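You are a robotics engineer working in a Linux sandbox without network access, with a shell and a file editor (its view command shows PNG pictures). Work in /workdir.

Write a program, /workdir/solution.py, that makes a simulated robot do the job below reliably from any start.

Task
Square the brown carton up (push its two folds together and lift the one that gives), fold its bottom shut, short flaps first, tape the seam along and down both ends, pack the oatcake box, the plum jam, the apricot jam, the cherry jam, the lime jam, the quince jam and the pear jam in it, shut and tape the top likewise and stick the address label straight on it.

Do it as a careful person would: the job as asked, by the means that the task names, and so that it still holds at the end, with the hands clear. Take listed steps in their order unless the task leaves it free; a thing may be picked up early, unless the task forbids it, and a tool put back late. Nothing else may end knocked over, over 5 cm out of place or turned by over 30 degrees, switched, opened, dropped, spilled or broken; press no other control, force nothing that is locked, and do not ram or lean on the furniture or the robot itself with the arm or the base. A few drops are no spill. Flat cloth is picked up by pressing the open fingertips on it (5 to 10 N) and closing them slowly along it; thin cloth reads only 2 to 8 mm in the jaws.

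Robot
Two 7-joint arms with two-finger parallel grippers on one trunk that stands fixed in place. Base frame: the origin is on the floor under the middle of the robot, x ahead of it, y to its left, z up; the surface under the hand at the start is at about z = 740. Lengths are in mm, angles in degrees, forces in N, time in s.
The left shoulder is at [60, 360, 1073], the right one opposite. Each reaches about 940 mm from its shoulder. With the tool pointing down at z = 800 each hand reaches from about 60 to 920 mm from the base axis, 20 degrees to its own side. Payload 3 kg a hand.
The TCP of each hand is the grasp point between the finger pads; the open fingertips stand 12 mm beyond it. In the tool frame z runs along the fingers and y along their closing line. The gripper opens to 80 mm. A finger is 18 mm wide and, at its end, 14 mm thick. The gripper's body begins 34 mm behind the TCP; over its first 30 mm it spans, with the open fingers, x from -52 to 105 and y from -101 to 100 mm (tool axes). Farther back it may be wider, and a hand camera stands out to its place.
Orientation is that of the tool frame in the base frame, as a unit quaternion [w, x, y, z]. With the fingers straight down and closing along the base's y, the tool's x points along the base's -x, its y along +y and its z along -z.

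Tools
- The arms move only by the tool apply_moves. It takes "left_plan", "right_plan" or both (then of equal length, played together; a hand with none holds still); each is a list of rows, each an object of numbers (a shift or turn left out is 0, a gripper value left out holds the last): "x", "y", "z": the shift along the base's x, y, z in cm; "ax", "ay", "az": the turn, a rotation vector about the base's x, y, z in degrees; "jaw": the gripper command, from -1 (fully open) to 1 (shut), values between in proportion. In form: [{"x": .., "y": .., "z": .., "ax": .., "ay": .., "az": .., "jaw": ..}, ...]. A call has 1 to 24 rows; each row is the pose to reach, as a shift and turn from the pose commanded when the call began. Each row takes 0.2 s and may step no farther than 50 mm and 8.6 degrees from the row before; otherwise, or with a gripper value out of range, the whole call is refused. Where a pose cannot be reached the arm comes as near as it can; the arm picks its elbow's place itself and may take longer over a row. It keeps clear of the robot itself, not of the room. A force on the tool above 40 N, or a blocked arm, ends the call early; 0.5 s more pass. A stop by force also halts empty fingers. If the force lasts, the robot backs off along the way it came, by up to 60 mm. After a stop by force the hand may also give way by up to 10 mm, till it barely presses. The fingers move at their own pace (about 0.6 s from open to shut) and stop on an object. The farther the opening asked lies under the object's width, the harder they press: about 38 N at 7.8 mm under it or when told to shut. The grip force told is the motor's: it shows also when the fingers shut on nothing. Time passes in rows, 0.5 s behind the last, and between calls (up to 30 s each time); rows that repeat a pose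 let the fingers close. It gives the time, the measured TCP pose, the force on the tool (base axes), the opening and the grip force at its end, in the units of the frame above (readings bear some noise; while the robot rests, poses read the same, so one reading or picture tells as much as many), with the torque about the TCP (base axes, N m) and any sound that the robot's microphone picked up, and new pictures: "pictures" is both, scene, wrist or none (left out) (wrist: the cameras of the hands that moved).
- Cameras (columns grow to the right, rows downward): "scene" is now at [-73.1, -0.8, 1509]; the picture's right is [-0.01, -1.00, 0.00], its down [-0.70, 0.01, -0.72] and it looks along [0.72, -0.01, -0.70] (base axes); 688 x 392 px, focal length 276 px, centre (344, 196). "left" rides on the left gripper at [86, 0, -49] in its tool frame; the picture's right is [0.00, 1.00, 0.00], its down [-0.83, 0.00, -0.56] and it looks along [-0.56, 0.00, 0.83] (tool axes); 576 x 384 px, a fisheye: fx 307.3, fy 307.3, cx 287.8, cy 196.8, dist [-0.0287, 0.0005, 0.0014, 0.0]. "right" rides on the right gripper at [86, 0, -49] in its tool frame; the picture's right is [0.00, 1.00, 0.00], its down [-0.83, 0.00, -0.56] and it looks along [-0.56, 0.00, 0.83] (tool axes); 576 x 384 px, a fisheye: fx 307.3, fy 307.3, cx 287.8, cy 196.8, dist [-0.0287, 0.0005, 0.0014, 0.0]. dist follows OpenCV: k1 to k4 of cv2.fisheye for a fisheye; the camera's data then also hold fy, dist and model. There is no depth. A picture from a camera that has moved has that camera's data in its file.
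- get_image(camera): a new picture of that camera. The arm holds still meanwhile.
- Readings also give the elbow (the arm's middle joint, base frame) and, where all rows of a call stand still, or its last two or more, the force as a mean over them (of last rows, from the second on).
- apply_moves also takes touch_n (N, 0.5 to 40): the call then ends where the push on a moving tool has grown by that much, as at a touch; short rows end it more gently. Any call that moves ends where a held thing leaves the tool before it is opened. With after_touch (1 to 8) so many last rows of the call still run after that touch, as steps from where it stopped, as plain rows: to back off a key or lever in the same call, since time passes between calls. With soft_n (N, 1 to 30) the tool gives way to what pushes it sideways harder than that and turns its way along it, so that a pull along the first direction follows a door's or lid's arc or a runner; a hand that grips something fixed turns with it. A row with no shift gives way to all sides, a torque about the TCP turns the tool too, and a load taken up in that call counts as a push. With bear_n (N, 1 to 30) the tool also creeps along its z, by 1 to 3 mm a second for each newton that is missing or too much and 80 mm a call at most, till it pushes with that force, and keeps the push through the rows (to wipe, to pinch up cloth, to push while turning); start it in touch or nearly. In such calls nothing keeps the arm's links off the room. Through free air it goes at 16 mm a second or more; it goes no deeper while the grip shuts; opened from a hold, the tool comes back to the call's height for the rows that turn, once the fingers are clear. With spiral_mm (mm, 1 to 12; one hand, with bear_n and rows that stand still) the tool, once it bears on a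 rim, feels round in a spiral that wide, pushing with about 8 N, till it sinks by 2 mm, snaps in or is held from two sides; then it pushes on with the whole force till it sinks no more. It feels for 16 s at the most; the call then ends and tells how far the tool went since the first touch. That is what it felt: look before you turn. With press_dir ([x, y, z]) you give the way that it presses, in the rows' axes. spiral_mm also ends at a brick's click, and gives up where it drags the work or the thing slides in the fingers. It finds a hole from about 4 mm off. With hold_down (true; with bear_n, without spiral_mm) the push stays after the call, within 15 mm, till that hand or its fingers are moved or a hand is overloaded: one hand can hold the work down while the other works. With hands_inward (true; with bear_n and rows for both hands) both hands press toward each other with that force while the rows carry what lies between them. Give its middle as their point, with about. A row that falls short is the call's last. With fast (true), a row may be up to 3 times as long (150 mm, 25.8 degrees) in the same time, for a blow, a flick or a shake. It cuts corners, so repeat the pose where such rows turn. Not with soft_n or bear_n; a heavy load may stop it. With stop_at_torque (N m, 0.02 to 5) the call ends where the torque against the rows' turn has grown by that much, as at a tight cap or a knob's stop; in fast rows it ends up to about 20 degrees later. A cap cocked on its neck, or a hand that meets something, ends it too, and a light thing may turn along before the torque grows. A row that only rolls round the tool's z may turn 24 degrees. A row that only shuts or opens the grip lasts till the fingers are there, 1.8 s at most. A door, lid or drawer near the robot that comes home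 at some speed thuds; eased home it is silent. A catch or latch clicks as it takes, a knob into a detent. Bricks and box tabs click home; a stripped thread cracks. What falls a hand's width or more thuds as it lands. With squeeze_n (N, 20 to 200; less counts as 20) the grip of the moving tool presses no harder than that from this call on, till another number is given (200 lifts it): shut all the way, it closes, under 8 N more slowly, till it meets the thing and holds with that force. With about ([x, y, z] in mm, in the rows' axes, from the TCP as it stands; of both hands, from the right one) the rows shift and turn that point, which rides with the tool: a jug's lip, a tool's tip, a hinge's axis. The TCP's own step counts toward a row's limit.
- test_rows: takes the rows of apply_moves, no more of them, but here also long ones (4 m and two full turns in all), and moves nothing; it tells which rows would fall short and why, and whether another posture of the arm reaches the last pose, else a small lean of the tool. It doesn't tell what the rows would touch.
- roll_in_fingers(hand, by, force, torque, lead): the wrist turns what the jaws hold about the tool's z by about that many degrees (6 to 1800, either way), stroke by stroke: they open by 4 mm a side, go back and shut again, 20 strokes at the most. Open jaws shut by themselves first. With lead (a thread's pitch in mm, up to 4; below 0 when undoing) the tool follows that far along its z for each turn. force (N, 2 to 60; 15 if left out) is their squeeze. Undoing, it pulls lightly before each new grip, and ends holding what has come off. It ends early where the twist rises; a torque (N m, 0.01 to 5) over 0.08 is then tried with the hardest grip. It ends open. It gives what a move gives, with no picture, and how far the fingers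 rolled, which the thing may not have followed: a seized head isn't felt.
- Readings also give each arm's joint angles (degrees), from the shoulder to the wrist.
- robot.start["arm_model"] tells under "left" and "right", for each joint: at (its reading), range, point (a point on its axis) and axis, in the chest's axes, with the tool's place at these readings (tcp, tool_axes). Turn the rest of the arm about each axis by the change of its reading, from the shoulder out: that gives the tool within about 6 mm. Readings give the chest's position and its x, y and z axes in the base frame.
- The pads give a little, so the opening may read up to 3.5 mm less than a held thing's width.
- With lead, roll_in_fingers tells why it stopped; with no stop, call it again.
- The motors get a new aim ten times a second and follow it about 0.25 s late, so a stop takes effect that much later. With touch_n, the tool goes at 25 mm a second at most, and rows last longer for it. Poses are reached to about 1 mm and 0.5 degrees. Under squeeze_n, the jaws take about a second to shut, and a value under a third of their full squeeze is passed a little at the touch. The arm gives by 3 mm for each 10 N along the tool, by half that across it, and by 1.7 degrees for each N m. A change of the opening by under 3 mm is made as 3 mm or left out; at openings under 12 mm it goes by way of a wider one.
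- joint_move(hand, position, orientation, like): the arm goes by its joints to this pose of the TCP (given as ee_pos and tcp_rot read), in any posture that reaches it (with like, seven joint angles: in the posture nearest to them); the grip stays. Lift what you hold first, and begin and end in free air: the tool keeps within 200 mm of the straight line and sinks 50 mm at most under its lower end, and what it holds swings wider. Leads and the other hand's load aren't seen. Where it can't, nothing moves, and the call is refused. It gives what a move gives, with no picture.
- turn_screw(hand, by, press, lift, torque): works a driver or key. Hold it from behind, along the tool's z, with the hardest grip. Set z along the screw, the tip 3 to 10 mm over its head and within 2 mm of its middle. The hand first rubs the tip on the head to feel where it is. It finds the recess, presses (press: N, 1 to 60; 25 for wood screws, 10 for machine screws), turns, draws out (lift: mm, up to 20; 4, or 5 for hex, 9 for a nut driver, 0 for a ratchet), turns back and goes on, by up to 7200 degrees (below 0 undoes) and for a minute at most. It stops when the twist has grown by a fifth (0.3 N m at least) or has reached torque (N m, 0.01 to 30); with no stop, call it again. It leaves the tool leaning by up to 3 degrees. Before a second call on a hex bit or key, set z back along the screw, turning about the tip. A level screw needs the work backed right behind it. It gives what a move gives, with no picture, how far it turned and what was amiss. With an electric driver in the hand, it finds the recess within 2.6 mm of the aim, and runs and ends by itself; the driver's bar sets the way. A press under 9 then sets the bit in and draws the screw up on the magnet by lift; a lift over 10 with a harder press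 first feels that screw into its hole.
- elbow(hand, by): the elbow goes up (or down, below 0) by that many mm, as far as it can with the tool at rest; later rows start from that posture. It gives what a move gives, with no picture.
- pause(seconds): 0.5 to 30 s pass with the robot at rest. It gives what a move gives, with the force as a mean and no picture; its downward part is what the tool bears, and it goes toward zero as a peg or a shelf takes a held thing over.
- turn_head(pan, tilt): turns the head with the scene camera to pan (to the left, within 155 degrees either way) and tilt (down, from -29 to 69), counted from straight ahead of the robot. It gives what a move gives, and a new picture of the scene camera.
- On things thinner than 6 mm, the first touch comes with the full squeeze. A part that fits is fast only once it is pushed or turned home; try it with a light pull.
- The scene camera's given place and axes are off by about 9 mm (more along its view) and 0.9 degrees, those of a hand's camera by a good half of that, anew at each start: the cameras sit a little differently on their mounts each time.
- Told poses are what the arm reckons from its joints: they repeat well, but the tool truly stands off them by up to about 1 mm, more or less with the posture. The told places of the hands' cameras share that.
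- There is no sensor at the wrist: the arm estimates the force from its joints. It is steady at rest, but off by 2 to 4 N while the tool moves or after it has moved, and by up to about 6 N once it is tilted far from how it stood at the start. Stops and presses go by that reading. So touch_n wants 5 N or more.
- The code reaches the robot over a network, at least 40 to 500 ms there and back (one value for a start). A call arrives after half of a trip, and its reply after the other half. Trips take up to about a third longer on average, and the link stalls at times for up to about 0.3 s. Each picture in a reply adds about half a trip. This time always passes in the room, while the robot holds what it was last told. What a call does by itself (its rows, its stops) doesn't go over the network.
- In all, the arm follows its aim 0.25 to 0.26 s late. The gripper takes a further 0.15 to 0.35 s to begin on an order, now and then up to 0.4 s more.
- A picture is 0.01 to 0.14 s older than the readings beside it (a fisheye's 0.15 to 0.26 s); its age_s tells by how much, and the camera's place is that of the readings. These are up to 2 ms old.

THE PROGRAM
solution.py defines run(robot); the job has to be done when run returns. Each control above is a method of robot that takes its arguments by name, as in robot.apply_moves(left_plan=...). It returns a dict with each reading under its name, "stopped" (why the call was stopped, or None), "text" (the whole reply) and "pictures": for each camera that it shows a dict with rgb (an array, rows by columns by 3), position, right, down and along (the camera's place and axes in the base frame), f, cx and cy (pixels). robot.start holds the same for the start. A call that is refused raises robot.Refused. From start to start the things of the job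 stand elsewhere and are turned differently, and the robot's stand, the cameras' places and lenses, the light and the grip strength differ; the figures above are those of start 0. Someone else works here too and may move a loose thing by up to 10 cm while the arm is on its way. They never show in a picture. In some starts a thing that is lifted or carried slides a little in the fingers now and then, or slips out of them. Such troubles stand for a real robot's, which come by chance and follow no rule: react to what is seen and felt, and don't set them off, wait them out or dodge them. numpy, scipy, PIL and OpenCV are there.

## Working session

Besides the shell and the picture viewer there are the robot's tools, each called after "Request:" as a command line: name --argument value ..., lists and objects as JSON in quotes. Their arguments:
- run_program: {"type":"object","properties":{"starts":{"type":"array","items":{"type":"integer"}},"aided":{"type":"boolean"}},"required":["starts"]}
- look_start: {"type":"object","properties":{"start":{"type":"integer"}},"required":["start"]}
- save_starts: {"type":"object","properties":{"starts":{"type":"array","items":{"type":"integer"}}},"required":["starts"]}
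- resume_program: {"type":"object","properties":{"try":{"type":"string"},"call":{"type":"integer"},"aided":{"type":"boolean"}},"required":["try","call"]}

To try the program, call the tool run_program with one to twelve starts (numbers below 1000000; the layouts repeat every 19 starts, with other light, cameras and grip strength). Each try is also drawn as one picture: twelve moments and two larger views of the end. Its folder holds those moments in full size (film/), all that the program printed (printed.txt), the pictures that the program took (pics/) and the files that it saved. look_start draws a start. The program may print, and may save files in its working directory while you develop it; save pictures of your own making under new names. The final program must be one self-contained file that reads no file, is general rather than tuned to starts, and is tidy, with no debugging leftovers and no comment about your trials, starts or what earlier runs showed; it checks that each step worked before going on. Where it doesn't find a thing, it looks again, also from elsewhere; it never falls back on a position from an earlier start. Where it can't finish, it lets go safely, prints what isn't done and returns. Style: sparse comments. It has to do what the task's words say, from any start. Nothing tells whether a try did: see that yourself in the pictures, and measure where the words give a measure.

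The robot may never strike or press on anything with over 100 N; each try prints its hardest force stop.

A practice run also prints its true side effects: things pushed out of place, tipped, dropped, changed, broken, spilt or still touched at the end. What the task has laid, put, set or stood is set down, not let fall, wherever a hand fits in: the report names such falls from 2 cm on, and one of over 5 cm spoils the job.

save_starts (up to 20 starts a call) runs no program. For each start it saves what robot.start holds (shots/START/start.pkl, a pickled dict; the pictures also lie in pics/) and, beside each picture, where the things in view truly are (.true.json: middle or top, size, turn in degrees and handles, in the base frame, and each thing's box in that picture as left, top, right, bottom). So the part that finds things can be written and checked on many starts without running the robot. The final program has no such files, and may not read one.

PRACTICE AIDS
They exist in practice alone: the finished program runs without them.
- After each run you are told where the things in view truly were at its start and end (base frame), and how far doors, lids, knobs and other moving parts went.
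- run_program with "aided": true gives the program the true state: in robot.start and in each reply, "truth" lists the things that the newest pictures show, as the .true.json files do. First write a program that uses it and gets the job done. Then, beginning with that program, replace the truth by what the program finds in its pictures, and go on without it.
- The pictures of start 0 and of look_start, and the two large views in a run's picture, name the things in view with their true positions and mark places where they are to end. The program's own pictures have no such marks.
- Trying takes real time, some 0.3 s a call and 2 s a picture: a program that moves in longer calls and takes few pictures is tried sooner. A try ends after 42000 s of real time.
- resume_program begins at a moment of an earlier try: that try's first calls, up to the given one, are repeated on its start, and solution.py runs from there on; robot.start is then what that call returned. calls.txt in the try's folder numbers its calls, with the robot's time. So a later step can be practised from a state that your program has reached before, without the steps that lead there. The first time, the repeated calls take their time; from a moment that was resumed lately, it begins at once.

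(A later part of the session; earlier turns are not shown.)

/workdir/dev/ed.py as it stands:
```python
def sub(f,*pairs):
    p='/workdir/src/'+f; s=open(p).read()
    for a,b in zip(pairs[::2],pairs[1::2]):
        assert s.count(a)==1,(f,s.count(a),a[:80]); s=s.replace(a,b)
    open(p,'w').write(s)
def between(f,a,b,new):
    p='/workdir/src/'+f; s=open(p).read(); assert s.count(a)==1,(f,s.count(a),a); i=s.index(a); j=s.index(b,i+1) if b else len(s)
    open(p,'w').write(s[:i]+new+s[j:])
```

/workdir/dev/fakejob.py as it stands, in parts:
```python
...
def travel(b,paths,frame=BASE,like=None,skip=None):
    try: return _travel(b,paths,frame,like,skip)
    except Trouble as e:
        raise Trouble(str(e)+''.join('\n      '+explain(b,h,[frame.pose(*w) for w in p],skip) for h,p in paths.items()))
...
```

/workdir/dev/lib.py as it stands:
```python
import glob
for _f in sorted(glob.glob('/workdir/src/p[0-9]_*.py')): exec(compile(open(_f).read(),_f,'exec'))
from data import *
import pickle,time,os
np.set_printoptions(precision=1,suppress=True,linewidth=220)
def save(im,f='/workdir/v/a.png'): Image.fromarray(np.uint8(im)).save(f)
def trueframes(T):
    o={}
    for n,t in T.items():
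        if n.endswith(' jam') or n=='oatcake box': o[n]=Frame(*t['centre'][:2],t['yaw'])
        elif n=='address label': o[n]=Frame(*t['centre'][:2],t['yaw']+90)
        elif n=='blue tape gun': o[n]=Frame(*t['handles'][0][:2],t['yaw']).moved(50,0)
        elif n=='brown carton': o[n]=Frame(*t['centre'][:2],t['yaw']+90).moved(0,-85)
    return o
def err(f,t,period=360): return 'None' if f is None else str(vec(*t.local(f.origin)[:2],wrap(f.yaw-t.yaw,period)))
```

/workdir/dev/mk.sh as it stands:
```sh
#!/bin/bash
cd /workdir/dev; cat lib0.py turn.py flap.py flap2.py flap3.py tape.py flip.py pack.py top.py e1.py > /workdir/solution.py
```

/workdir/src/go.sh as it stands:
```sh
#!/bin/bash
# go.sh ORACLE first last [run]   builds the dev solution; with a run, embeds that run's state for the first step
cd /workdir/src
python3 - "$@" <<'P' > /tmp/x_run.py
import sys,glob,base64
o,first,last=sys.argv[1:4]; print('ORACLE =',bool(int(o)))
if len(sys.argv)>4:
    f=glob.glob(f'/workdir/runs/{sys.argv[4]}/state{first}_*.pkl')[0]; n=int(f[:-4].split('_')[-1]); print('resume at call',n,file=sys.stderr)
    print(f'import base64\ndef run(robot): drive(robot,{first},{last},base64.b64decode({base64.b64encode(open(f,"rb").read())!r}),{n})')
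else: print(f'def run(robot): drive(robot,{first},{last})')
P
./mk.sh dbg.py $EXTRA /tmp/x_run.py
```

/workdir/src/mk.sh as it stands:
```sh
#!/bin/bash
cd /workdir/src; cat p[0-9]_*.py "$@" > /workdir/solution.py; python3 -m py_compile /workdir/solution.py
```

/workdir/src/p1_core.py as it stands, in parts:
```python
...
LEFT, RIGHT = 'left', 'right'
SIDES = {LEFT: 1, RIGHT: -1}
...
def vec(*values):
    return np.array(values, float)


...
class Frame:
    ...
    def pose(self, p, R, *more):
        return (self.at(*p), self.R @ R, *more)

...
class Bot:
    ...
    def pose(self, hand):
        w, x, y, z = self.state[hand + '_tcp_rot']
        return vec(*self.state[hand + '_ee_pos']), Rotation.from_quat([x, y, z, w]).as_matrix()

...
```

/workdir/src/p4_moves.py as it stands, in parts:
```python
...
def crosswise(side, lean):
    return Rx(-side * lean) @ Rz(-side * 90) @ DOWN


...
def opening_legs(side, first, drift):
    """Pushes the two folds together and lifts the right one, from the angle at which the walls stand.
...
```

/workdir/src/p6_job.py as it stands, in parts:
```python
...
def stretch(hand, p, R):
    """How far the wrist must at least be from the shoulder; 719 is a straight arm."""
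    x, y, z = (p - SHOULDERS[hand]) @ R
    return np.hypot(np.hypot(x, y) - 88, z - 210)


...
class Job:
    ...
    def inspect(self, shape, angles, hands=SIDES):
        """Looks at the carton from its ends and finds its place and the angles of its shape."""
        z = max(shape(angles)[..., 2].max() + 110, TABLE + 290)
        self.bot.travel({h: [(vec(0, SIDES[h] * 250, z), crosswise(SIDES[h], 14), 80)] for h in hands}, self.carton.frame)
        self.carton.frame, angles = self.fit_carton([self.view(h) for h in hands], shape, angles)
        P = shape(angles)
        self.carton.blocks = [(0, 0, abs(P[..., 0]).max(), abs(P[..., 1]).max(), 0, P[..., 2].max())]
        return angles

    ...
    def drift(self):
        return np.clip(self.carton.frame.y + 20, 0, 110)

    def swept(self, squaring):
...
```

```bash
cd /workdir/dev; python3 - <<'P'
from ed import *
sub('p6_job.py',"""        return np.clip(self.carton.frame.y + 20, 0, 110)
""","""        \"\"\"How far the carton has to slide while it is opened, for the right hand to reach.\"\"\"
        def strain(drift):
            return max(stretch(RIGHT, *self.carton.frame.pose(*w[:2])) for w in sum(opening_legs(-1, 0, drift), []))
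        return min(range(0, 121, 20), key=lambda drift: max(strain(drift), 695) + drift / 100)
""","""        self.bot.travel({h: [(vec(0, SIDES[h] * 250, z), crosswise(SIDES[h], 14), 80)] for h in hands}, self.carton.frame)
""","""        posts = {h: self.carton.frame.pose((0, SIDES[h] * 250, z), crosswise(SIDES[h], 14)) for h in hands}
        self.bot.travel({h: [(np.minimum(p, (770, 900, 2000)), R, 80)] for h, (p, R) in posts.items()})
""")
P
export OMP_NUM_THREADS=1; python3 fake.py 13 8 4 17 | grep -vE "^ +hands [0-9]+ (shut|spread)"| cut -c1-200; cd ../src; ./go.sh 1 0 12
```

```text
13: t=182 calls=71 jm=6 moved=4 FAIL standing it bottom up stand:362>tumble:350>begin:311>travel:45 no safe way for the arm
      left plan 41 from [691.1 105.4 980.8] q [-20.1  27.9  36.4 116.2 111.3  44.4  -1.1] entry [691.1 105.4 980.8] room 48 n=102 best 49 [-116.7  -36.4  124.1  120.3  132.    75.9   16.5] ((49, 'tabl
      right plan -872 from [ 770.  -288.7 1030. ] q [   4.5   35.9   -3.2   72.3   15.3   77.5 -115.1] entry [ 830.5 -223.5  980.8] room 48 n=0
8: t=1069 calls=391 jm=15 moved=10 CHOOSE oatcake box room-11 stretch664 left plan 36 from [ 630.2  250.7 1033.8] q [-47.1  12.9  57.1 115.9   3.8  55.8 -86.9] entry [715. 450. 842.] room 26 n=62 best
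    CHOOSE oatcake box room-11 stretch664 left plan 36 from [ 630.2  250.7 1033.8] q [-47.1  12.9  57.1 115.9   3.8  55.8 -86.9] entry [715. 450. 842.] room 26 n=113 best 37 [-147.8  -49.1  133.3   98
4: t=937 calls=339 jm=11 moved=6 near tape gun 0 right stand:362>tumble:352
    near tape gun 0 right stand:362>tumble:353
17: t=949 calls=340 jm=11 moved=6 hands 9 shut:383
```

Request:
run_program --starts '[0,3,11,13]' --aided true

```text
start 0: the program ran to its end; ended at 572 s after 263 calls; force stops 0; side effects: none; picture: runs/070_start0/film.png
truly, at the start (base frame, mm): oatcake box middle [719.0, 250.0, 770.0], turned 57.0 degrees; brown carton inside top [675.0, 70.0, 828.0], turned -90.0 degrees; plum jam middle [765.0, 368.0, 772.0], turned 77.0 degrees; apricot jam middle [563.0, 234.0, 772.0], turned 22.0 degrees; cherry jam middle [625.0, 432.0, 772.0], turned -41.0 degrees; lime jam middle [599.0, -341.0, 772.0], turned 100.0 degrees; quince jam middle [593.0, -466.0, 772.0], turned -20.0 degrees; pear jam middle [690.0, -287.0, 772.0], turned -75.0 degrees; address label middle [845.0, 295.0, 815.0], turned -90.0 degrees; brown carton back bottom flap middle [626.0, -100.0, 752.0], turned to 0.0 degrees (shut 90.0, open 0.0); brown carton back wall middle [720.0, -100.0, 752.0], turned to 178.0 degrees (shut 90.0, open 0.0); brown carton back top flap middle [814.0, -100.0, 752.0], turned to 0.0 degrees (shut 90.0, open 0.0); blue tape gun middle [834.0, -371.0, 769.0], turned 10.0 degrees; brown carton left bottom flap middle [630.0, 105.0, 749.0], turned to 0.0 degrees (shut 90.0, open 0.0); brown carton left wall middle [720.0, 105.0, 749.0], turned to 2.0 degrees (shut 90.0, open 0.0); brown carton front bottom flap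 middle [626.0, 70.0, 742.0], turned to 0.0 degrees (shut 90.0, open 0.0)
truly, at the end (base frame, mm): brown carton middle [702.0, -12.0, 792.0], turned -98.0 degrees; oatcake box middle [643.0, -4.0, 774.0], turned 171.0 degrees; brown carton inside top [616.0, 1.0, 748.0], turned -98.0 degrees; plum jam middle [765.0, 368.0, 772.0], turned 77.0 degrees; apricot jam middle [681.0, 353.0, 772.0], turned 21.0 degrees; cherry jam middle [625.0, 432.0, 772.0], turned -41.0 degrees; lime jam middle [717.0, -491.0, 772.0], turned 101.0 degrees; quince jam middle [593.0, -466.0, 772.0], turned -20.0 degrees; pear jam middle [562.0, -359.0, 772.0], turned -75.0 degrees; address label middle [845.0, 295.0, 815.0], turned -90.0 degrees; brown carton right top flap middle [593.0, -156.0, 862.0], turned to -57.4 degrees (shut 90.0, open 0.0); brown carton left top flap middle [639.0, 157.0, 862.0], turned to -57.4 degrees (shut 90.0, open 0.0); label feeder middle [871.0, 295.0, 777.0], turned -90.0 degrees; brown carton right wall middle [598.0, -120.0, 792.0], turned to 89.9 degrees (shut 90.0, open 0.0); brown carton front top flap middle [716.0, -14.0, 884.0], turned to -18.2 degrees (shut 90.0, open 0.0); brown carton left wall middle [634.0, 121.0, 792.0], turned to 89.9 degrees (shut 90.0, open 0.0)
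truly, parts that move: brown carton back bottom flap turns from 90 (shut) to 0 (open) degrees: 0 at the start, 0 to 90.3 on the way, 90.2 at the end; brown carton back wall turns from 90 (shut) to 0 (open) degrees: 178 at the start, 45.2 to 178 on the way, 90.1 at the end; brown carton back top flap turns from 90 (shut) to 0 (open) degrees: 0 at the start, -39.3 to 0.9 on the way, -16.8 at the end; brown carton left bottom flap turns from 90 (shut) to 0 (open) degrees: 0 at the start, 0 to 102 on the way, 89.9 at the end; brown carton left wall turns from 90 (shut) to 0 (open) degrees: 2 at the start, 2 to 134.8 on the way, 89.9 at the end; brown carton front bottom flap turns from 90 (shut) to 0 (open) degrees: 0 at the start, 0 to 90.3 on the way, 90.2 at the end; brown carton left top flap turns from 90 (shut) to 0 (open) degrees: 0 at the start, -111.9 to 0 on the way, -57.4 at the end; brown carton right bottom flap turns from 90 (shut) to 0 (open) degrees: -0 at the start, -0 to 101 on the way, 89.9 at the end
FAIL 8 packing 261 pack:1373>fetch:1197>pick:1090 Trouble('the plum jam cannot be picked up')

start 3: the program ran to its end; ended at 354 s after 136 calls; force stops 1, the hardest at 53 N; side effects: parcel left bottom is still touched; parcel back bottom is still touched; parcel right bottom is still touched; parcel front bottom is still touched; picture: runs/070_start3/film.png
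truly, at the start (base frame, mm): brown carton middle [689.0, 77.0, 742.0], turned -90.0 degrees; oatcake box middle [792.0, 325.0, 770.0], turned 31.0 degrees; brown carton inside top [644.0, 77.0, 828.0], turned -90.0 degrees; plum jam middle [791.0, 431.0, 772.0], turned -152.0 degrees; apricot jam middle [599.0, 344.0, 772.0], turned -104.0 degrees; cherry jam middle [680.0, 261.0, 772.0], turned 135.0 degrees; lime jam middle [598.0, -289.0, 772.0], turned -91.0 degrees; quince jam middle [630.0, -397.0, 772.0], turned -7.0 degrees; pear jam middle [684.0, -254.0, 772.0], turned -79.0 degrees; address label middle [940.0, 268.0, 815.0], turned -81.0 degrees; brown carton back bottom flap middle [595.0, -93.0, 752.0], turned to 0.0 degrees (shut 90.0, open 0.0); brown carton back wall middle [689.0, -93.0, 752.0], turned to 178.0 degrees (shut 90.0, open 0.0); brown carton left bottom flap middle [599.0, 112.0, 749.0], turned to 0.0 degrees (shut 90.0, open 0.0); brown carton left wall middle [688.0, 112.0, 749.0], turned to 2.0 degrees (shut 90.0, open 0.0); brown carton back top flap middle [783.0, -93.0, 752.0], turned to 0.0 degrees (shut 90.0, open 0.0); brown carton front bottom flap middle [595.0, 77.0, 742.0], turned to 0.0 degrees (shut 90.0, open 0.0)
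truly, at the end (base frame, mm): brown carton middle [538.0, 2.0, 876.0], turned -96.0 degrees; oatcake box middle [792.0, 325.0, 770.0], turned 31.0 degrees; brown carton inside top [625.0, -7.0, 921.0], turned -96.0 degrees; plum jam middle [791.0, 431.0, 772.0], turned -152.0 degrees; apricot jam middle [600.0, 437.0, 772.0], turned -104.0 degrees; cherry jam middle [697.0, 449.0, 772.0], turned 135.0 degrees; lime jam middle [710.0, -491.0, 772.0], turned -91.0 degrees; quince jam middle [630.0, -397.0, 772.0], turned -7.0 degrees; pear jam middle [579.0, -478.0, 772.0], turned -79.0 degrees; address label middle [940.0, 268.0, 815.0], turned -81.0 degrees; brown carton right bottom flap middle [616.0, -83.0, 923.0], turned to 90.9 degrees (shut 90.0, open 0.0); brown carton left bottom flap middle [634.0, 73.0, 924.0], turned to 89.5 degrees (shut 90.0, open 0.0); brown carton right wall middle [613.0, -126.0, 876.0], turned to 91.2 degrees (shut 90.0, open 0.0); brown carton left wall middle [637.0, 116.0, 876.0], turned to 91.2 degrees (shut 90.0, open 0.0); brown carton front bottom flap middle [561.0, 0.0, 964.0], turned to 30.9 degrees (shut 90.0, open 0.0); brown carton back bottom flap middle [690.0, -9.0, 964.0], turned to 30.8 degrees (shut 90.0, open 0.0)
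truly, parts that move: brown carton back bottom flap turns from 90 (shut) to 0 (open) degrees: 0 at the start, 0 to 31.5 on the way, 30.8 at the end; brown carton back wall turns from 90 (shut) to 0 (open) degrees: 178 at the start, 45 to 178 on the way, 96.6 at the end; brown carton left bottom flap turns from 90 (shut) to 0 (open) degrees: 0 at the start, 0 to 101.9 on the way, 89.5 at the end; brown carton left wall turns from 90 (shut) to 0 (open) degrees: 2 at the start, 2 to 135 on the way, 91.2 at the end; brown carton back top flap turns from 90 (shut) to 0 (open) degrees: 0 at the start, 0 to 0 on the way, 0 at the end; brown carton front bottom flap turns from 90 (shut) to 0 (open) degrees: 0 at the start, 0 to 30.9 on the way, 30.9 at the end; brown carton left top flap turns from 90 (shut) to 0 (open) degrees: 0 at the start, 0 to 0 on the way, -0 at the end; brown carton right bottom flap turns from 90 (shut) to 0 (open) degrees: -0 at the start, -0 to 100.9 on the way, 90.9 at the end
FAIL 4 shutting the bottom 134 <lambda>:1407>shut:1316>play:231>send:247 Stopped('a move was stopped: stopped in row 17 (left hand): the force on the tool passed its limit at 53 N (the readings are from after the stop); the commanded pose is now the measured one')

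start 11: the program ran to its end; ended at 263 s after 130 calls; force stops 0; side effects: none; picture: runs/070_start11/film.png
truly, at the start (base frame, mm): oatcake box middle [666.0, 417.0, 770.0], turned -14.0 degrees; brown carton inside top [665.0, 195.0, 828.0], turned -93.0 degrees; plum jam middle [776.0, 540.0, 772.0], turned 118.0 degrees; apricot jam middle [664.0, 530.0, 772.0], turned -15.0 degrees; cherry jam middle [787.0, 362.0, 772.0], turned 86.0 degrees; lime jam middle [650.0, -210.0, 772.0], turned -99.0 degrees; quince jam middle [644.0, -322.0, 772.0], turned -120.0 degrees; pear jam middle [732.0, -204.0, 772.0], turned -72.0 degrees; address label middle [931.0, 382.0, 815.0], turned -84.0 degrees; brown carton right bottom flap middle [609.0, -8.0, 745.0], turned to -0.0 degrees (shut 90.0, open 0.0); brown carton back bottom flap middle [607.0, 28.0, 752.0], turned to 0.0 degrees (shut 90.0, open 0.0); brown carton back wall middle [700.0, 23.0, 752.0], turned to 178.0 degrees (shut 90.0, open 0.0); brown carton back top flap middle [794.0, 18.0, 752.0], turned to 0.0 degrees (shut 90.0, open 0.0); brown carton left bottom flap middle [622.0, 232.0, 749.0], turned to 0.0 degrees (shut 90.0, open 0.0)
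truly, at the end (base frame, mm): brown carton middle [586.0, -28.0, 876.0], turned -94.0 degrees; oatcake box middle [627.0, 430.0, 770.0], turned 90.0 degrees; plum jam middle [776.0, 540.0, 772.0], turned 118.0 degrees; apricot jam middle [664.0, 530.0, 772.0], turned -15.0 degrees; cherry jam middle [795.0, 453.0, 772.0], turned 85.0 degrees; lime jam middle [808.0, -282.0, 772.0], turned -99.0 degrees; quince jam middle [736.0, -403.0, 772.0], turned -119.0 degrees; pear jam middle [628.0, -403.0, 772.0], turned -72.0 degrees; address label middle [931.0, 382.0, 815.0], turned -84.0 degrees; brown carton right bottom flap middle [664.0, -156.0, 966.0], turned to 0.0 degrees (shut 90.0, open 0.0); brown carton left bottom flap middle [681.0, 87.0, 966.0], turned to -0.0 degrees (shut 90.0, open 0.0); brown carton right wall middle [664.0, -156.0, 876.0], turned to 89.5 degrees (shut 90.0, open 0.0); brown carton left wall middle [681.0, 87.0, 876.0], turned to 89.5 degrees (shut 90.0, open 0.0); brown carton back bottom flap middle [759.0, -41.0, 970.0], turned to 0.0 degrees (shut 90.0, open 0.0); brown carton front bottom flap middle [586.0, -28.0, 970.0], turned to 0.1 degrees (shut 90.0, open 0.0); brown carton right top flap middle [664.0, -156.0, 787.0], turned to -0.0 degrees (shut 90.0, open 0.0)
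truly, parts that move: brown carton right bottom flap turns from 90 (shut) to 0 (open) degrees: -0 at the start, -0 to -0 on the way, 0 at the end; brown carton back bottom flap turns from 90 (shut) to 0 (open) degrees: 0 at the start, 0 to 0 on the way, 0 at the end; brown carton back wall turns from 90 (shut) to 0 (open) degrees: 178 at the start, 45 to 178 on the way, 90.5 at the end; brown carton back top flap turns from 90 (shut) to 0 (open) degrees: 0 at the start, 0 to 0 on the way, 0 at the end; brown carton left bottom flap turns from 90 (shut) to 0 (open) degrees: 0 at the start, 0 to 0 on the way, -0 at the end; brown carton left wall turns from 90 (shut) to 0 (open) degrees: 2 at the start, 2 to 135 on the way, 89.5 at the end; brown carton front bottom flap turns from 90 (shut) to 0 (open) degrees: 0 at the start, 0 to 0.1 on the way, 0.1 at the end; brown carton left top flap turns from 90 (shut) to 0 (open) degrees: 0 at the start, 0 to 0 on the way, -0 at the end
FAIL 3 standing it bottom up 128 stand:1300>tumble:1296>play:231>send:247 Stopped('a move was stopped: stopped in row 5 (right hand): the arm was blocked; the commanded pose is now the measured one')

start 13: the program ran to its end; ended at 90 s after 57 calls; force stops 0; side effects: none; picture: runs/070_start13/film.png
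truly, at the start (base frame, mm): brown carton middle [665.0, 173.0, 742.0], turned -67.0 degrees; oatcake box middle [619.0, 498.0, 770.0], turned 0.0 degrees; brown carton inside top [624.0, 156.0, 828.0], turned -67.0 degrees; plum jam middle [716.0, 401.0, 772.0], turned -44.0 degrees; apricot jam middle [744.0, 552.0, 772.0], turned -98.0 degrees; cherry jam middle [951.0, 234.0, 772.0], turned -174.0 degrees; lime jam middle [592.0, -159.0, 772.0], turned 46.0 degrees; quince jam middle [584.0, -284.0, 772.0], turned 21.0 degrees; pear jam middle [756.0, -166.0, 772.0], turned -54.0 degrees; address label middle [877.0, 376.0, 815.0], turned -98.0 degrees; brown carton back bottom flap middle [644.0, -20.0, 752.0], turned to 0.0 degrees (shut 90.0, open 0.0); brown carton back wall middle [730.0, 17.0, 752.0], turned to 178.0 degrees (shut 90.0, open 0.0); brown carton front bottom flap middle [578.0, 137.0, 742.0], turned to 0.0 degrees (shut 90.0, open 0.0); brown carton back top flap middle [817.0, 53.0, 752.0], turned to 0.0 degrees (shut 90.0, open 0.0); brown carton left bottom flap middle [568.0, 171.0, 749.0], turned to 0.0 degrees (shut 90.0, open 0.0); brown carton left wall middle [651.0, 206.0, 749.0], turned to 2.0 degrees (shut 90.0, open 0.0)
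truly, at the end (base frame, mm): brown carton middle [665.0, 173.0, 742.0], turned -67.0 degrees; oatcake box middle [619.0, 498.0, 770.0], turned 0.0 degrees; brown carton inside top [624.0, 156.0, 828.0], turned -67.0 degrees; plum jam middle [716.0, 401.0, 772.0], turned -44.0 degrees; apricot jam middle [744.0, 552.0, 772.0], turned -98.0 degrees; cherry jam middle [951.0, 234.0, 772.0], turned -174.0 degrees; lime jam middle [662.0, -403.0, 772.0], turned 46.0 degrees; quince jam middle [577.0, -379.0, 772.0], turned 22.0 degrees; pear jam middle [745.0, -415.0, 772.0], turned -115.0 degrees; address label middle [877.0, 376.0, 815.0], turned -98.0 degrees; blue tape gun middle [835.0, -279.0, 769.0], turned 13.0 degrees; label feeder middle [902.0, 372.0, 777.0], turned -98.0 degrees; brown carton left top flap middle [734.0, 240.0, 749.0], turned to 0.0 degrees (shut 90.0, open 0.0); brown carton front top flap middle [751.0, 209.0, 742.0], turned to 0.0 degrees (shut 90.0, open 0.0); brown carton left wall middle [651.0, 206.0, 749.0], turned to 2.0 degrees (shut 90.0, open 0.0); brown carton left bottom flap middle [568.0, 171.0, 749.0], turned to 0.0 degrees (shut 90.0, open 0.0)
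truly, parts that move: brown carton back bottom flap turns from 90 (shut) to 0 (open) degrees: 0 at the start, 0 to 0 on the way, 0 at the end; brown carton back wall turns from 90 (shut) to 0 (open) degrees: 178 at the start, 178 to 178 on the way, 178 at the end; brown carton front bottom flap turns from 90 (shut) to 0 (open) degrees: 0 at the start, 0 to 0 on the way, 0 at the end; brown carton back top flap turns from 90 (shut) to 0 (open) degrees: 0 at the start, 0 to 0 on the way, 0 at the end; brown carton left bottom flap turns from 90 (shut) to 0 (open) degrees: 0 at the start, 0 to 0 on the way, 0 at the end; brown carton left wall turns from 90 (shut) to 0 (open) degrees: 2 at the start, 2 to 2 on the way, 2 at the end; brown carton left top flap turns from 90 (shut) to 0 (open) degrees: 0 at the start, 0 to 0 on the way, 0 at the end; brown carton front top flap turns from 90 (shut) to 0 (open) degrees: 0 at the start, 0 to 0 on the way, 0 at the end
FAIL 1 making room 55 make_room:1187>require:24 Trouble('the cherry jam is out of reach')
```

```bash
cd /workdir; ls; wc -l src/*.py; cat go.sh src/go.sh 2>/dev/null | head -50
```

```text
__pycache__
dev
pics
runs
shots
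solution.py
src
start0
v
   88 src/dbg.py
  287 src/p1_core.py
  288 src/p2_view.py
  147 src/p3_pilot.py
  187 src/p4_moves.py
   29 src/p5_carton.py
  476 src/p6_job.py
   13 src/x_survey.py
 1515 total
#!/bin/bash
# go.sh ORACLE first last [run]   builds the dev solution; with a run, embeds that run's state for the first step
cd /workdir/src
python3 - "$@" <<'P' > /tmp/x_run.py
import sys,glob,base64
o,first,last=sys.argv[1:4]; print('ORACLE =',bool(int(o)))
if len(sys.argv)>4:
    f=glob.glob(f'/workdir/runs/{sys.argv[4]}/state{first}_*.pkl')[0]; n=int(f[:-4].split('_')[-1]); print('resume at call',n,file=sys.stderr)
    print(f'import base64\ndef run(robot): drive(robot,{first},{last},base64.b64decode({base64.b64encode(open(f,"rb").read())!r}),{n})')
else: print(f'def run(robot): drive(robot,{first},{last})')
P
./mk.sh dbg.py $EXTRA /tmp/x_run.py
```

```bash
cd /workdir/src; cat p1_core.py p3_pilot.py
```

```text
"""Squares a flat carton, shuts and tapes its bottom, packs it, shuts and tapes its top, labels it."""
from collections import namedtuple

import cv2
import numpy as np
from scipy.optimize import least_squares, linear_sum_assignment
from scipy.spatial.transform import Rotation

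LEFT, RIGHT = 'left', 'right'
SIDES = {LEFT: 1, RIGHT: -1}
TABLE = 740.0


class Trouble(Exception):
    """A step did not work."""


class Stopped(Trouble):
    """A move ended early."""


def require(condition, complaint):
    if not condition:
        raise Trouble(complaint)


# ---------------------------------------------------------------- geometry

def vec(*values):
    return np.array(values, float)


def norm(v):
    return float(np.linalg.norm(v))


def unit(v):
    return np.asarray(v, float) / norm(v)


def cos(degrees):
    return np.cos(np.radians(degrees))


def sin(degrees):
    return np.sin(np.radians(degrees))


def bearing(v):
    return float(np.degrees(np.arctan2(v[1], v[0])))


def wrap(angle, period=360, about=0):
    return (angle - about + period / 2) % period - period / 2 + about


def turn(rotvec):
    return Rotation.from_rotvec(np.radians(rotvec)).as_matrix()


def rotvec(R):
    return np.degrees(Rotation.from_matrix(R).as_rotvec())


def Rx(angle):
    return turn(vec(angle, 0, 0))


def Ry(angle):
    return turn(vec(0, angle, 0))


def Rz(angle):
    return turn(vec(0, 0, angle))


def tool(z, x):
    """The orientation with the fingers along z and the hand's camera on the side of x."""
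    z = unit(z)
    x = unit(vec(*x) - z * (z @ x))
    return np.c_[x, np.cross(z, x), z]


DOWN = tool((0, 0, -1), (-1, 0, 0))
UP = vec(0, 0, 1)


class Frame:
    """A place and a turn on the table; heights stay those of the base frame."""

    def __init__(self, x, y, yaw):
        self.x, self.y, self.yaw = float(x), float(y), float(yaw)
        self.origin, self.R = vec(x, y, 0), Rz(yaw)

    def at(self, *p):
        return self.origin + self.R @ vec(*p)

    def points(self, P):
        return self.origin + P @ self.R.T

    def local(self, P):
        return (P - self.origin) @ self.R

    def pose(self, p, R, *more):
        return (self.at(*p), self.R @ R, *more)

    def moved(self, x, y, yaw=0):
        return Frame(*self.at(x, y, 0)[:2], self.yaw + yaw)

    def distance(self, other):
        return norm(self.origin - other.origin)


BASE = Frame(0, 0, 0)


# ---------------------------------------------------------------- arms

class Arm:
    """Kinematics of one arm, for many postures at once."""

    def __init__(self, model, chest):
        self.zero = vec(*model['at'])
        self.low, self.high = np.array(model['range']).T
        self.points = np.array(model['point']) + chest
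        self.axes = np.array([unit(a) for a in model['axis']])
        self.tcp = vec(*model['tcp']) + chest
        self.R = Rotation.from_matrix(np.array(model['tool_axes']).T).as_matrix()

    def forward(self, q):
        R, t = np.tile(np.eye(3), (len(q), 1, 1)), np.zeros((len(q), 3))
        points, axes = [], []
        for point, axis, angle in zip(self.points, self.axes, (q - self.zero).T):
            points.append(R @ point + t)
            axes.append(R @ axis)
            R = R @ turn(angle[:, None] * axis)
            t = points[-1] - R @ point
        return R @ self.tcp + t, R @ self.R, np.stack(points, 1), np.stack(axes, 1)

    def follow(self, q, p, R, rounds=3):
        """Goes to the poses by the least joint motion, as the robot does. Gives joints and miss."""
        for i in range(rounds + 1):
            tcp, now, points, axes = self.forward(q)
            error = np.c_[p - tcp, np.radians(rotvec(R @ now.transpose(0, 2, 1))) * 300]
            if i == rounds:
                return q, np.linalg.norm(error, axis=1)
            Jt = np.radians(np.concatenate([np.cross(axes, tcp[:, None] - points), axes * 300], 2))
            for _ in range(2):
                step = (Jt @ np.linalg.solve(Jt.transpose(0, 2, 1) @ Jt + .05 * np.eye(6), error[..., None]))[..., 0]
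                Jt = Jt * ~((q <= self.low) & (step < 0) | (q >= self.high) & (step > 0))[..., None]
            step *= np.minimum(1, 15 / (abs(step).max(1, keepdims=True) + 1e-9))
            q = np.clip(q + step, self.low, self.high)

    def slack(self, q):
        """Degrees to the nearest joint limit; a stretched elbow counts as one."""
        return np.minimum(np.minimum(q - self.low, self.high - q).min(1), q[:, 3] - 32)

    def links(self, q):
        """Balls round elbow and wrist: their middles and radii."""
        _, _, P, X = self.forward(q)
        bend = P[:, 4] + 384 * X[:, 4] * np.sign(((P[:, 3] - P[:, 4]) * X[:, 4]).sum(1))[:, None]
        return (np.stack([P[:, 2], bend, P[:, 3] + 60 * X[:, 3], P[:, 3] - 60 * X[:, 3],
                          P[:, 4] + 65 * X[:, 5], P[:, 4] - 65 * X[:, 5], P[:, 6]], 1),
                vec(72, 72, 62, 62, 58, 58, 60))


YAW_MIDDLE = {LEFT: -53, RIGHT: 57}


def lean_and_yaw(hand, R):
    axis = np.cross(-UP, R[:, 2])
    lean = axis / max(norm(axis), 1e-9) * np.degrees(np.arctan2(norm(axis), -R[2, 2]))
    return vec(*lean[:2], wrap(bearing(-(turn(-lean) @ R)[:, 0]), about=YAW_MIDDLE[hand]))


def swing(hand, start, end):
    """Poses from start to end that turn the wrist the way its last joint can go."""
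    a, b = lean_and_yaw(hand, start[1]), lean_and_yaw(hand, end[1])
    count = int(max(norm(end[0] - start[0]) / 44, norm(b - a) / 7)) + 1
    share = np.arange(1, count + 1)[:, None] / count
    v = a + (b - a) * share
    return list(zip(start[0] + (end[0] - start[0]) * share, turn(v * (1, 1, 0)) @ turn(v * UP) @ DOWN))


def subdivide(paths, step, degrees):
    """Cuts paths of waypoints (position, orientation[, opening]) into short rows that run together."""
    rows, last = [], [path[0] for path in paths]
    for stops in list(zip(*paths))[1:]:
        goals = [(*w, *old[len(w):]) for w, old in zip(stops, last)]
        moves = [(w[0] - old[0], rotvec(w[1] @ old[1].T)) for w, old in zip(goals, last)]
        count = int(max(max(norm(d) / step, norm(r) / degrees) for d, r in moves)) + 1
        for share in np.arange(1, count + 1) / count:
            rows.append([(old[0] + d * share, turn(r * share) @ old[1], *w[2:])
                         for old, (d, r), w in zip(last, moves, goals)])
        last = goals
    return rows


class Bot:
    """Moves the hands through waypoints."""

    def __init__(self, robot):
        self.robot, self.state = robot, robot.start
        self.aim = {h: self.pose(h) for h in SIDES}
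        self.opening = {h: self.width(h) for h in SIDES}
        self.heard = ''

    def pose(self, hand):
        w, x, y, z = self.state[hand + '_tcp_rot']
        return vec(*self.state[hand + '_ee_pos']), Rotation.from_quat([x, y, z, w]).as_matrix()

    def joints(self, hand):
        return vec(*self.state[hand + '_joint angles'])

    def force(self, hand):
        return vec(*self.state[hand + '_contact_force'])

    def torque(self, hand):
        return vec(*self.state[hand + '_wrist_torque'])

    def width(self, hand):
        return self.state[hand + '_gripper_width']

    def play(self, paths, frame=BASE, step=40, degrees=7, rest=0, **options):
        """Plays a path for each hand, together, and rests some rows at the end."""
        count = max(map(len, paths.values()))
        rows = subdivide([[(*self.aim[h], self.opening[h])] + [frame.pose(*w) for w in (path + path[-1:] * count)[:count]]
                          for h, path in paths.items()], step, degrees)
        rows += rows[-1:] * rest
        for part in np.array_split(np.arange(len(rows)), -(-len(rows) // 24)):
            self.send(dict(zip(paths, zip(*(rows[i] for i in part)))), options)

    def send(self, rows, options):
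        for h in rows:
            p0, R0 = self.aim[h]
            options = {**options, h + '_plan': [
                dict(zip(('x', 'y', 'z', 'ax', 'ay', 'az', 'jaw'),
                         map(float, (*(p - p0) / 10, *rotvec(R @ R0.T), np.clip(1 - w / 40, -1, 1)))))
                for p, R, w in rows[h]]}
        self.state = self.robot.apply_moves(**options)
        self.heard += ' '.join(line for line in self.state['text'].split('\n') if line.startswith('heard'))
        short = 'out of reach' in self.state['text']
        for h in rows:
            self.aim[h] = self.pose(h) if self.state['stopped'] or short else rows[h][-1][:2]
            self.opening[h] = rows[h][-1][2]
        if self.state['stopped']:
            raise Stopped(f"a move was stopped: {self.state['stopped']}")
        if short and max(norm(self.pose(h)[0] - rows[h][-1][0]) for h in rows) > 8:
            raise Trouble('a pose is out of reach')

    def shift(self, shifts, frame=BASE, **options):
        """Moves hands by one or more offsets from where they are aimed."""
        self.play({h: [(self.aim[h][0] + frame.R @ d, self.aim[h][1]) for d in np.atleast_2d(ds)]
                   for h, ds in shifts.items()}, **options)

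    def grip(self, hand, opening, **options):
        self.play({hand: [(*self.aim[hand], opening)]}, rest=1, **options)
        return self.width(hand)

    def feel(self, hand, p, newtons=7):
        """Goes slowly to a place, and tells whether a touch ended the move."""
        try:
            self.play({hand: [(p, self.aim[hand][1])]}, step=5, touch_n=newtons)
        except Stopped:
            return True
        return False

    def press(self, hands, push, newtons, stiffness, reach):
        """Creeps along each hand's way till push() reads this force. Gives the distance gone."""
        gone = 0
        for _ in range(6):
            step = np.clip((newtons - push()) / stiffness, max(-4, -reach - gone), min(4, reach - gone))
            if abs(newtons - push()) < max(2, newtons / 7) or abs(step) < .2:
                break
            self.shift({h: way * step for h, way in hands.items()}, step=3, rest=2)
            gone += step
        return gone

    def reposture(self, hand, p, R, like):
        x, y, z, w = Rotation.from_matrix(R).as_quat()
        self.state = self.robot.joint_move(hand=hand, position=[float(v) for v in p], like=[float(v) for v in like],
                                           orientation=[float(v) for v in (w, x, y, z)])
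        self.aim[hand] = self.pose(hand)
        if self.state['stopped']:
            raise Stopped(f"a move was stopped: {self.state['stopped']}")


# ---------------------------------------------------------------- routes

BODY = np.array([(x, y, z) for x in (-20, 20) for y in np.linspace(-103, 103, 9) for z in (-35, -115)]
                + [(x, y, z) for x, z in ((-52, -40), (45, -55), (73, -51), (101, -56), (108, -85), (-45, -160), (45, -160))
                   for y in (-24, 0, 24)])
AMPLE = 20
Way = namedtuple('Way', 'margin top entry arc postures')


def hand_points(opening):
    fingers = [(x, side * (opening / 2 + t), z) for side in (-1, 1) for x in (-9, 9)
               for t, z in ((0, 12), (14, 12), (0, -12), (20, -12), (26, -30))]
    return np.r_[BODY, fingers]


def raised(waypoint, z):
    return (vec(*waypoint[0][:2], max(z, waypoint[0][2])), *waypoint[1:])


def densify(path):
    return [path[0]] + [row[0] for row in subdivide([path], 50, 10)]


class Pilot(Bot):
    """Finds ways through free air, and postures that keep the arms off the room."""

    def __init__(self, robot):
        super().__init__(robot)
        chest = vec(*robot.start['chest position'])
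        self.arms = {h: Arm(robot.start['arm_model'][h], chest) for h in SIDES}
        self.table, self.half_width = BASE, 600
        self.things = []
        self.load = {h: np.zeros((0, 3)) for h in SIDES}

    def gap(self, P, skip=None):
        """How far points are from the side walls and from all things but one."""
        return np.min([self.half_width + 15 - abs(self.table.local(P)[..., 1])]
                      + [thing.gap(P) for thing in self.things if thing is not skip], 0)

    def room(self, hand, p, R, opening=80, skip=None):
        """How far a hand and its load stay from walls and things at these poses."""
        P = p[..., None, :] + np.r_[hand_points(opening), self.load[hand]] @ R.swapaxes(-1, -2)
        return self.gap(P, skip).min(-1)

    def room_along(self, hand, path, **options):
        return self.room(hand, np.array([w[0] for w in path]), np.array([w[1] for w in path]), **options).min()

    def margin(self, hand, q, skip=None):
        P, radii = self.arms[hand].links(q)
        gap = np.minimum(self.gap(P, skip), P[..., 2] - TABLE) - radii
        trunk = np.hypot(P[..., 0], P[..., 1]).min(1) - 190
        return np.minimum(np.minimum(gap.min(1), trunk), 3 * self.arms[hand].slack(q))

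    def trace(self, hand, q, path, skip=None):
        """Follows a path from many postures at once. Gives the last postures and the least margins."""
        least = np.inf
        for w in path:
            q, miss = self.arms[hand].follow(q, *w[:2])
            least = np.minimum(least, self.margin(hand, q, skip) - 20 * np.maximum(miss - 1, 0))
        return q, least

    def postures(self, hand, p, R):
        arm = self.arms[hand]
        share = np.random.default_rng(0).uniform(.15, .85, (160, 7))
        q, miss = arm.follow(arm.low + (arm.high - arm.low) * share, p, R, rounds=25)
        return q[(miss < .5) & (self.margin(hand, q) > 0)]

    def apart(self, hand, p, R):
        """How far a hand and its load stay from the other arm at these poses."""
        other = LEFT if hand == RIGHT else RIGHT
        balls, radii = self.arms[other].links(self.joints(other)[None])
        tcp, axes = self.pose(other)
        balls, radii = np.r_[balls[0], tcp + BODY[::3] @ axes.T], np.r_[radii, [25] * len(BODY[::3])]
        P = p[..., None, :] + np.r_[BODY[::2], self.load[hand]] @ R.swapaxes(-1, -2)
        return (np.linalg.norm(P[..., None, :] - balls, axis=-1) - radii).min((-1, -2))

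    def plan(self, hand, path, like=None, skip=None):
        """A way to a path's start. It goes straight if the arm can do the whole path after that,
        else along an arc or by the joints into a better posture."""
        for z in min(self.aim[hand][0][2], path[0][0][2]) + np.arange(0, 500, 20):
            top, entry = raised(self.aim[hand], z), raised(path[0], z)
            flight = [top] + swing(hand, top, entry)
            P = np.array([p + np.r_[hand_points(80), self.load[hand]] @ R.T for p, R, *_ in flight])
            if min([P[..., 2].min() - JAR_TOP] + [thing.gap(P).min() for thing in self.things]) > 18:
                break
        onward = densify([entry] + path)
        q, _ = self.trace(hand, self.joints(hand)[None], densify([self.aim[hand], top]))

        def judge(flight):
            there, margin = self.trace(hand, q, flight)
            after = self.trace(hand, there, onward, skip)[1][0]
            return (min(margin[0], self.room_along(hand, flight) + 10), there,
                    after if like is None or norm(there - like) < 120 else min(after, 0))

        during, _, after = judge(flight)
        straight = Way(min(during, after), top, entry, [], [])
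        Q = self.postures(hand, *entry[:2]) if straight.margin < AMPLE else []
        if not len(Q):
            return straight
        between = q + (Q - q) * np.linspace(0, 1, 11)[1:, None, None]
        margins = self.trace(hand, Q, onward, skip)[1]
        for joints in between[:-1]:
            p, R, _, _ = self.arms[hand].forward(joints)
            margins = np.min([margins, self.margin(hand, joints) + 10, self.room(hand, p, R) + 10,
                              self.apart(hand, p, R), p[:, 2] - min(top[0][2], entry[0][2]) + 75], 0)
        merit = (np.minimum(margins, 2 * AMPLE) - .1 * np.maximum(abs(Q[:, [0, 2]]) - 70, 0).sum(1)
                 - .08 * np.linalg.norm(Q - (q if like is None else like), axis=1))
        if like is not None:
            merit[np.linalg.norm(Q - like, axis=1) > 120] -= 100
        best = np.argsort(-merit)[:5]
        if margins[best[0]] < straight.margin + 3:
            return straight
        arc = densify([top] + list(zip(*self.arms[hand].forward(between[:, best[0]])[:2])))
        during, there, after = judge(arc)
        if during < 5 or norm(there - Q[best[0]]) > 120:
            return Way(margins[best[0]], top, entry, [], Q[best])
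        return Way(margins[best[0]], top, entry, arc, Q[best] if after < min(AMPLE, margins[best[0]] - 5) else [])

    def travel(self, paths, frame=BASE, like=None, skip=None):
        """Brings each hand to the start of its path, in a posture that can do the rest."""
        paths = {h: [frame.pose(*w) for w in path] for h, path in paths.items()}
        ways = {}
        for h, path in paths.items():
            way = ways[h] = self.plan(h, path, like, skip)
            require(way.margin > -5, 'no safe way for the arm')
            if way.arc or len(way.postures):
                self.play({h: way.arc or [way.top]})
            if len(way.postures):
                self.take_posture(h, way.entry, way.postures)
        self.glide({h: way.top for h, way in ways.items() if not way.arc and not len(way.postures)})
        flights = {h: [(*w, *way.entry[2:]) for w in swing(h, self.aim[h], way.entry)] + paths[h][:1] for h, way in ways.items()}
        self.play(flights, step=47, degrees=8)

    def glide(self, goals):
        if any(norm(w[0] - self.aim[h][0]) > 3 for h, w in goals.items()):
            self.play({h: [w] for h, w in goals.items()})

    def take_posture(self, hand, entry, postures):
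        for like in postures:
            try:
                return self.reposture(hand, *entry[:2], like)
            except self.robot.Refused:
                pass
        raise Trouble('the arm cannot take the posture it needs')
```

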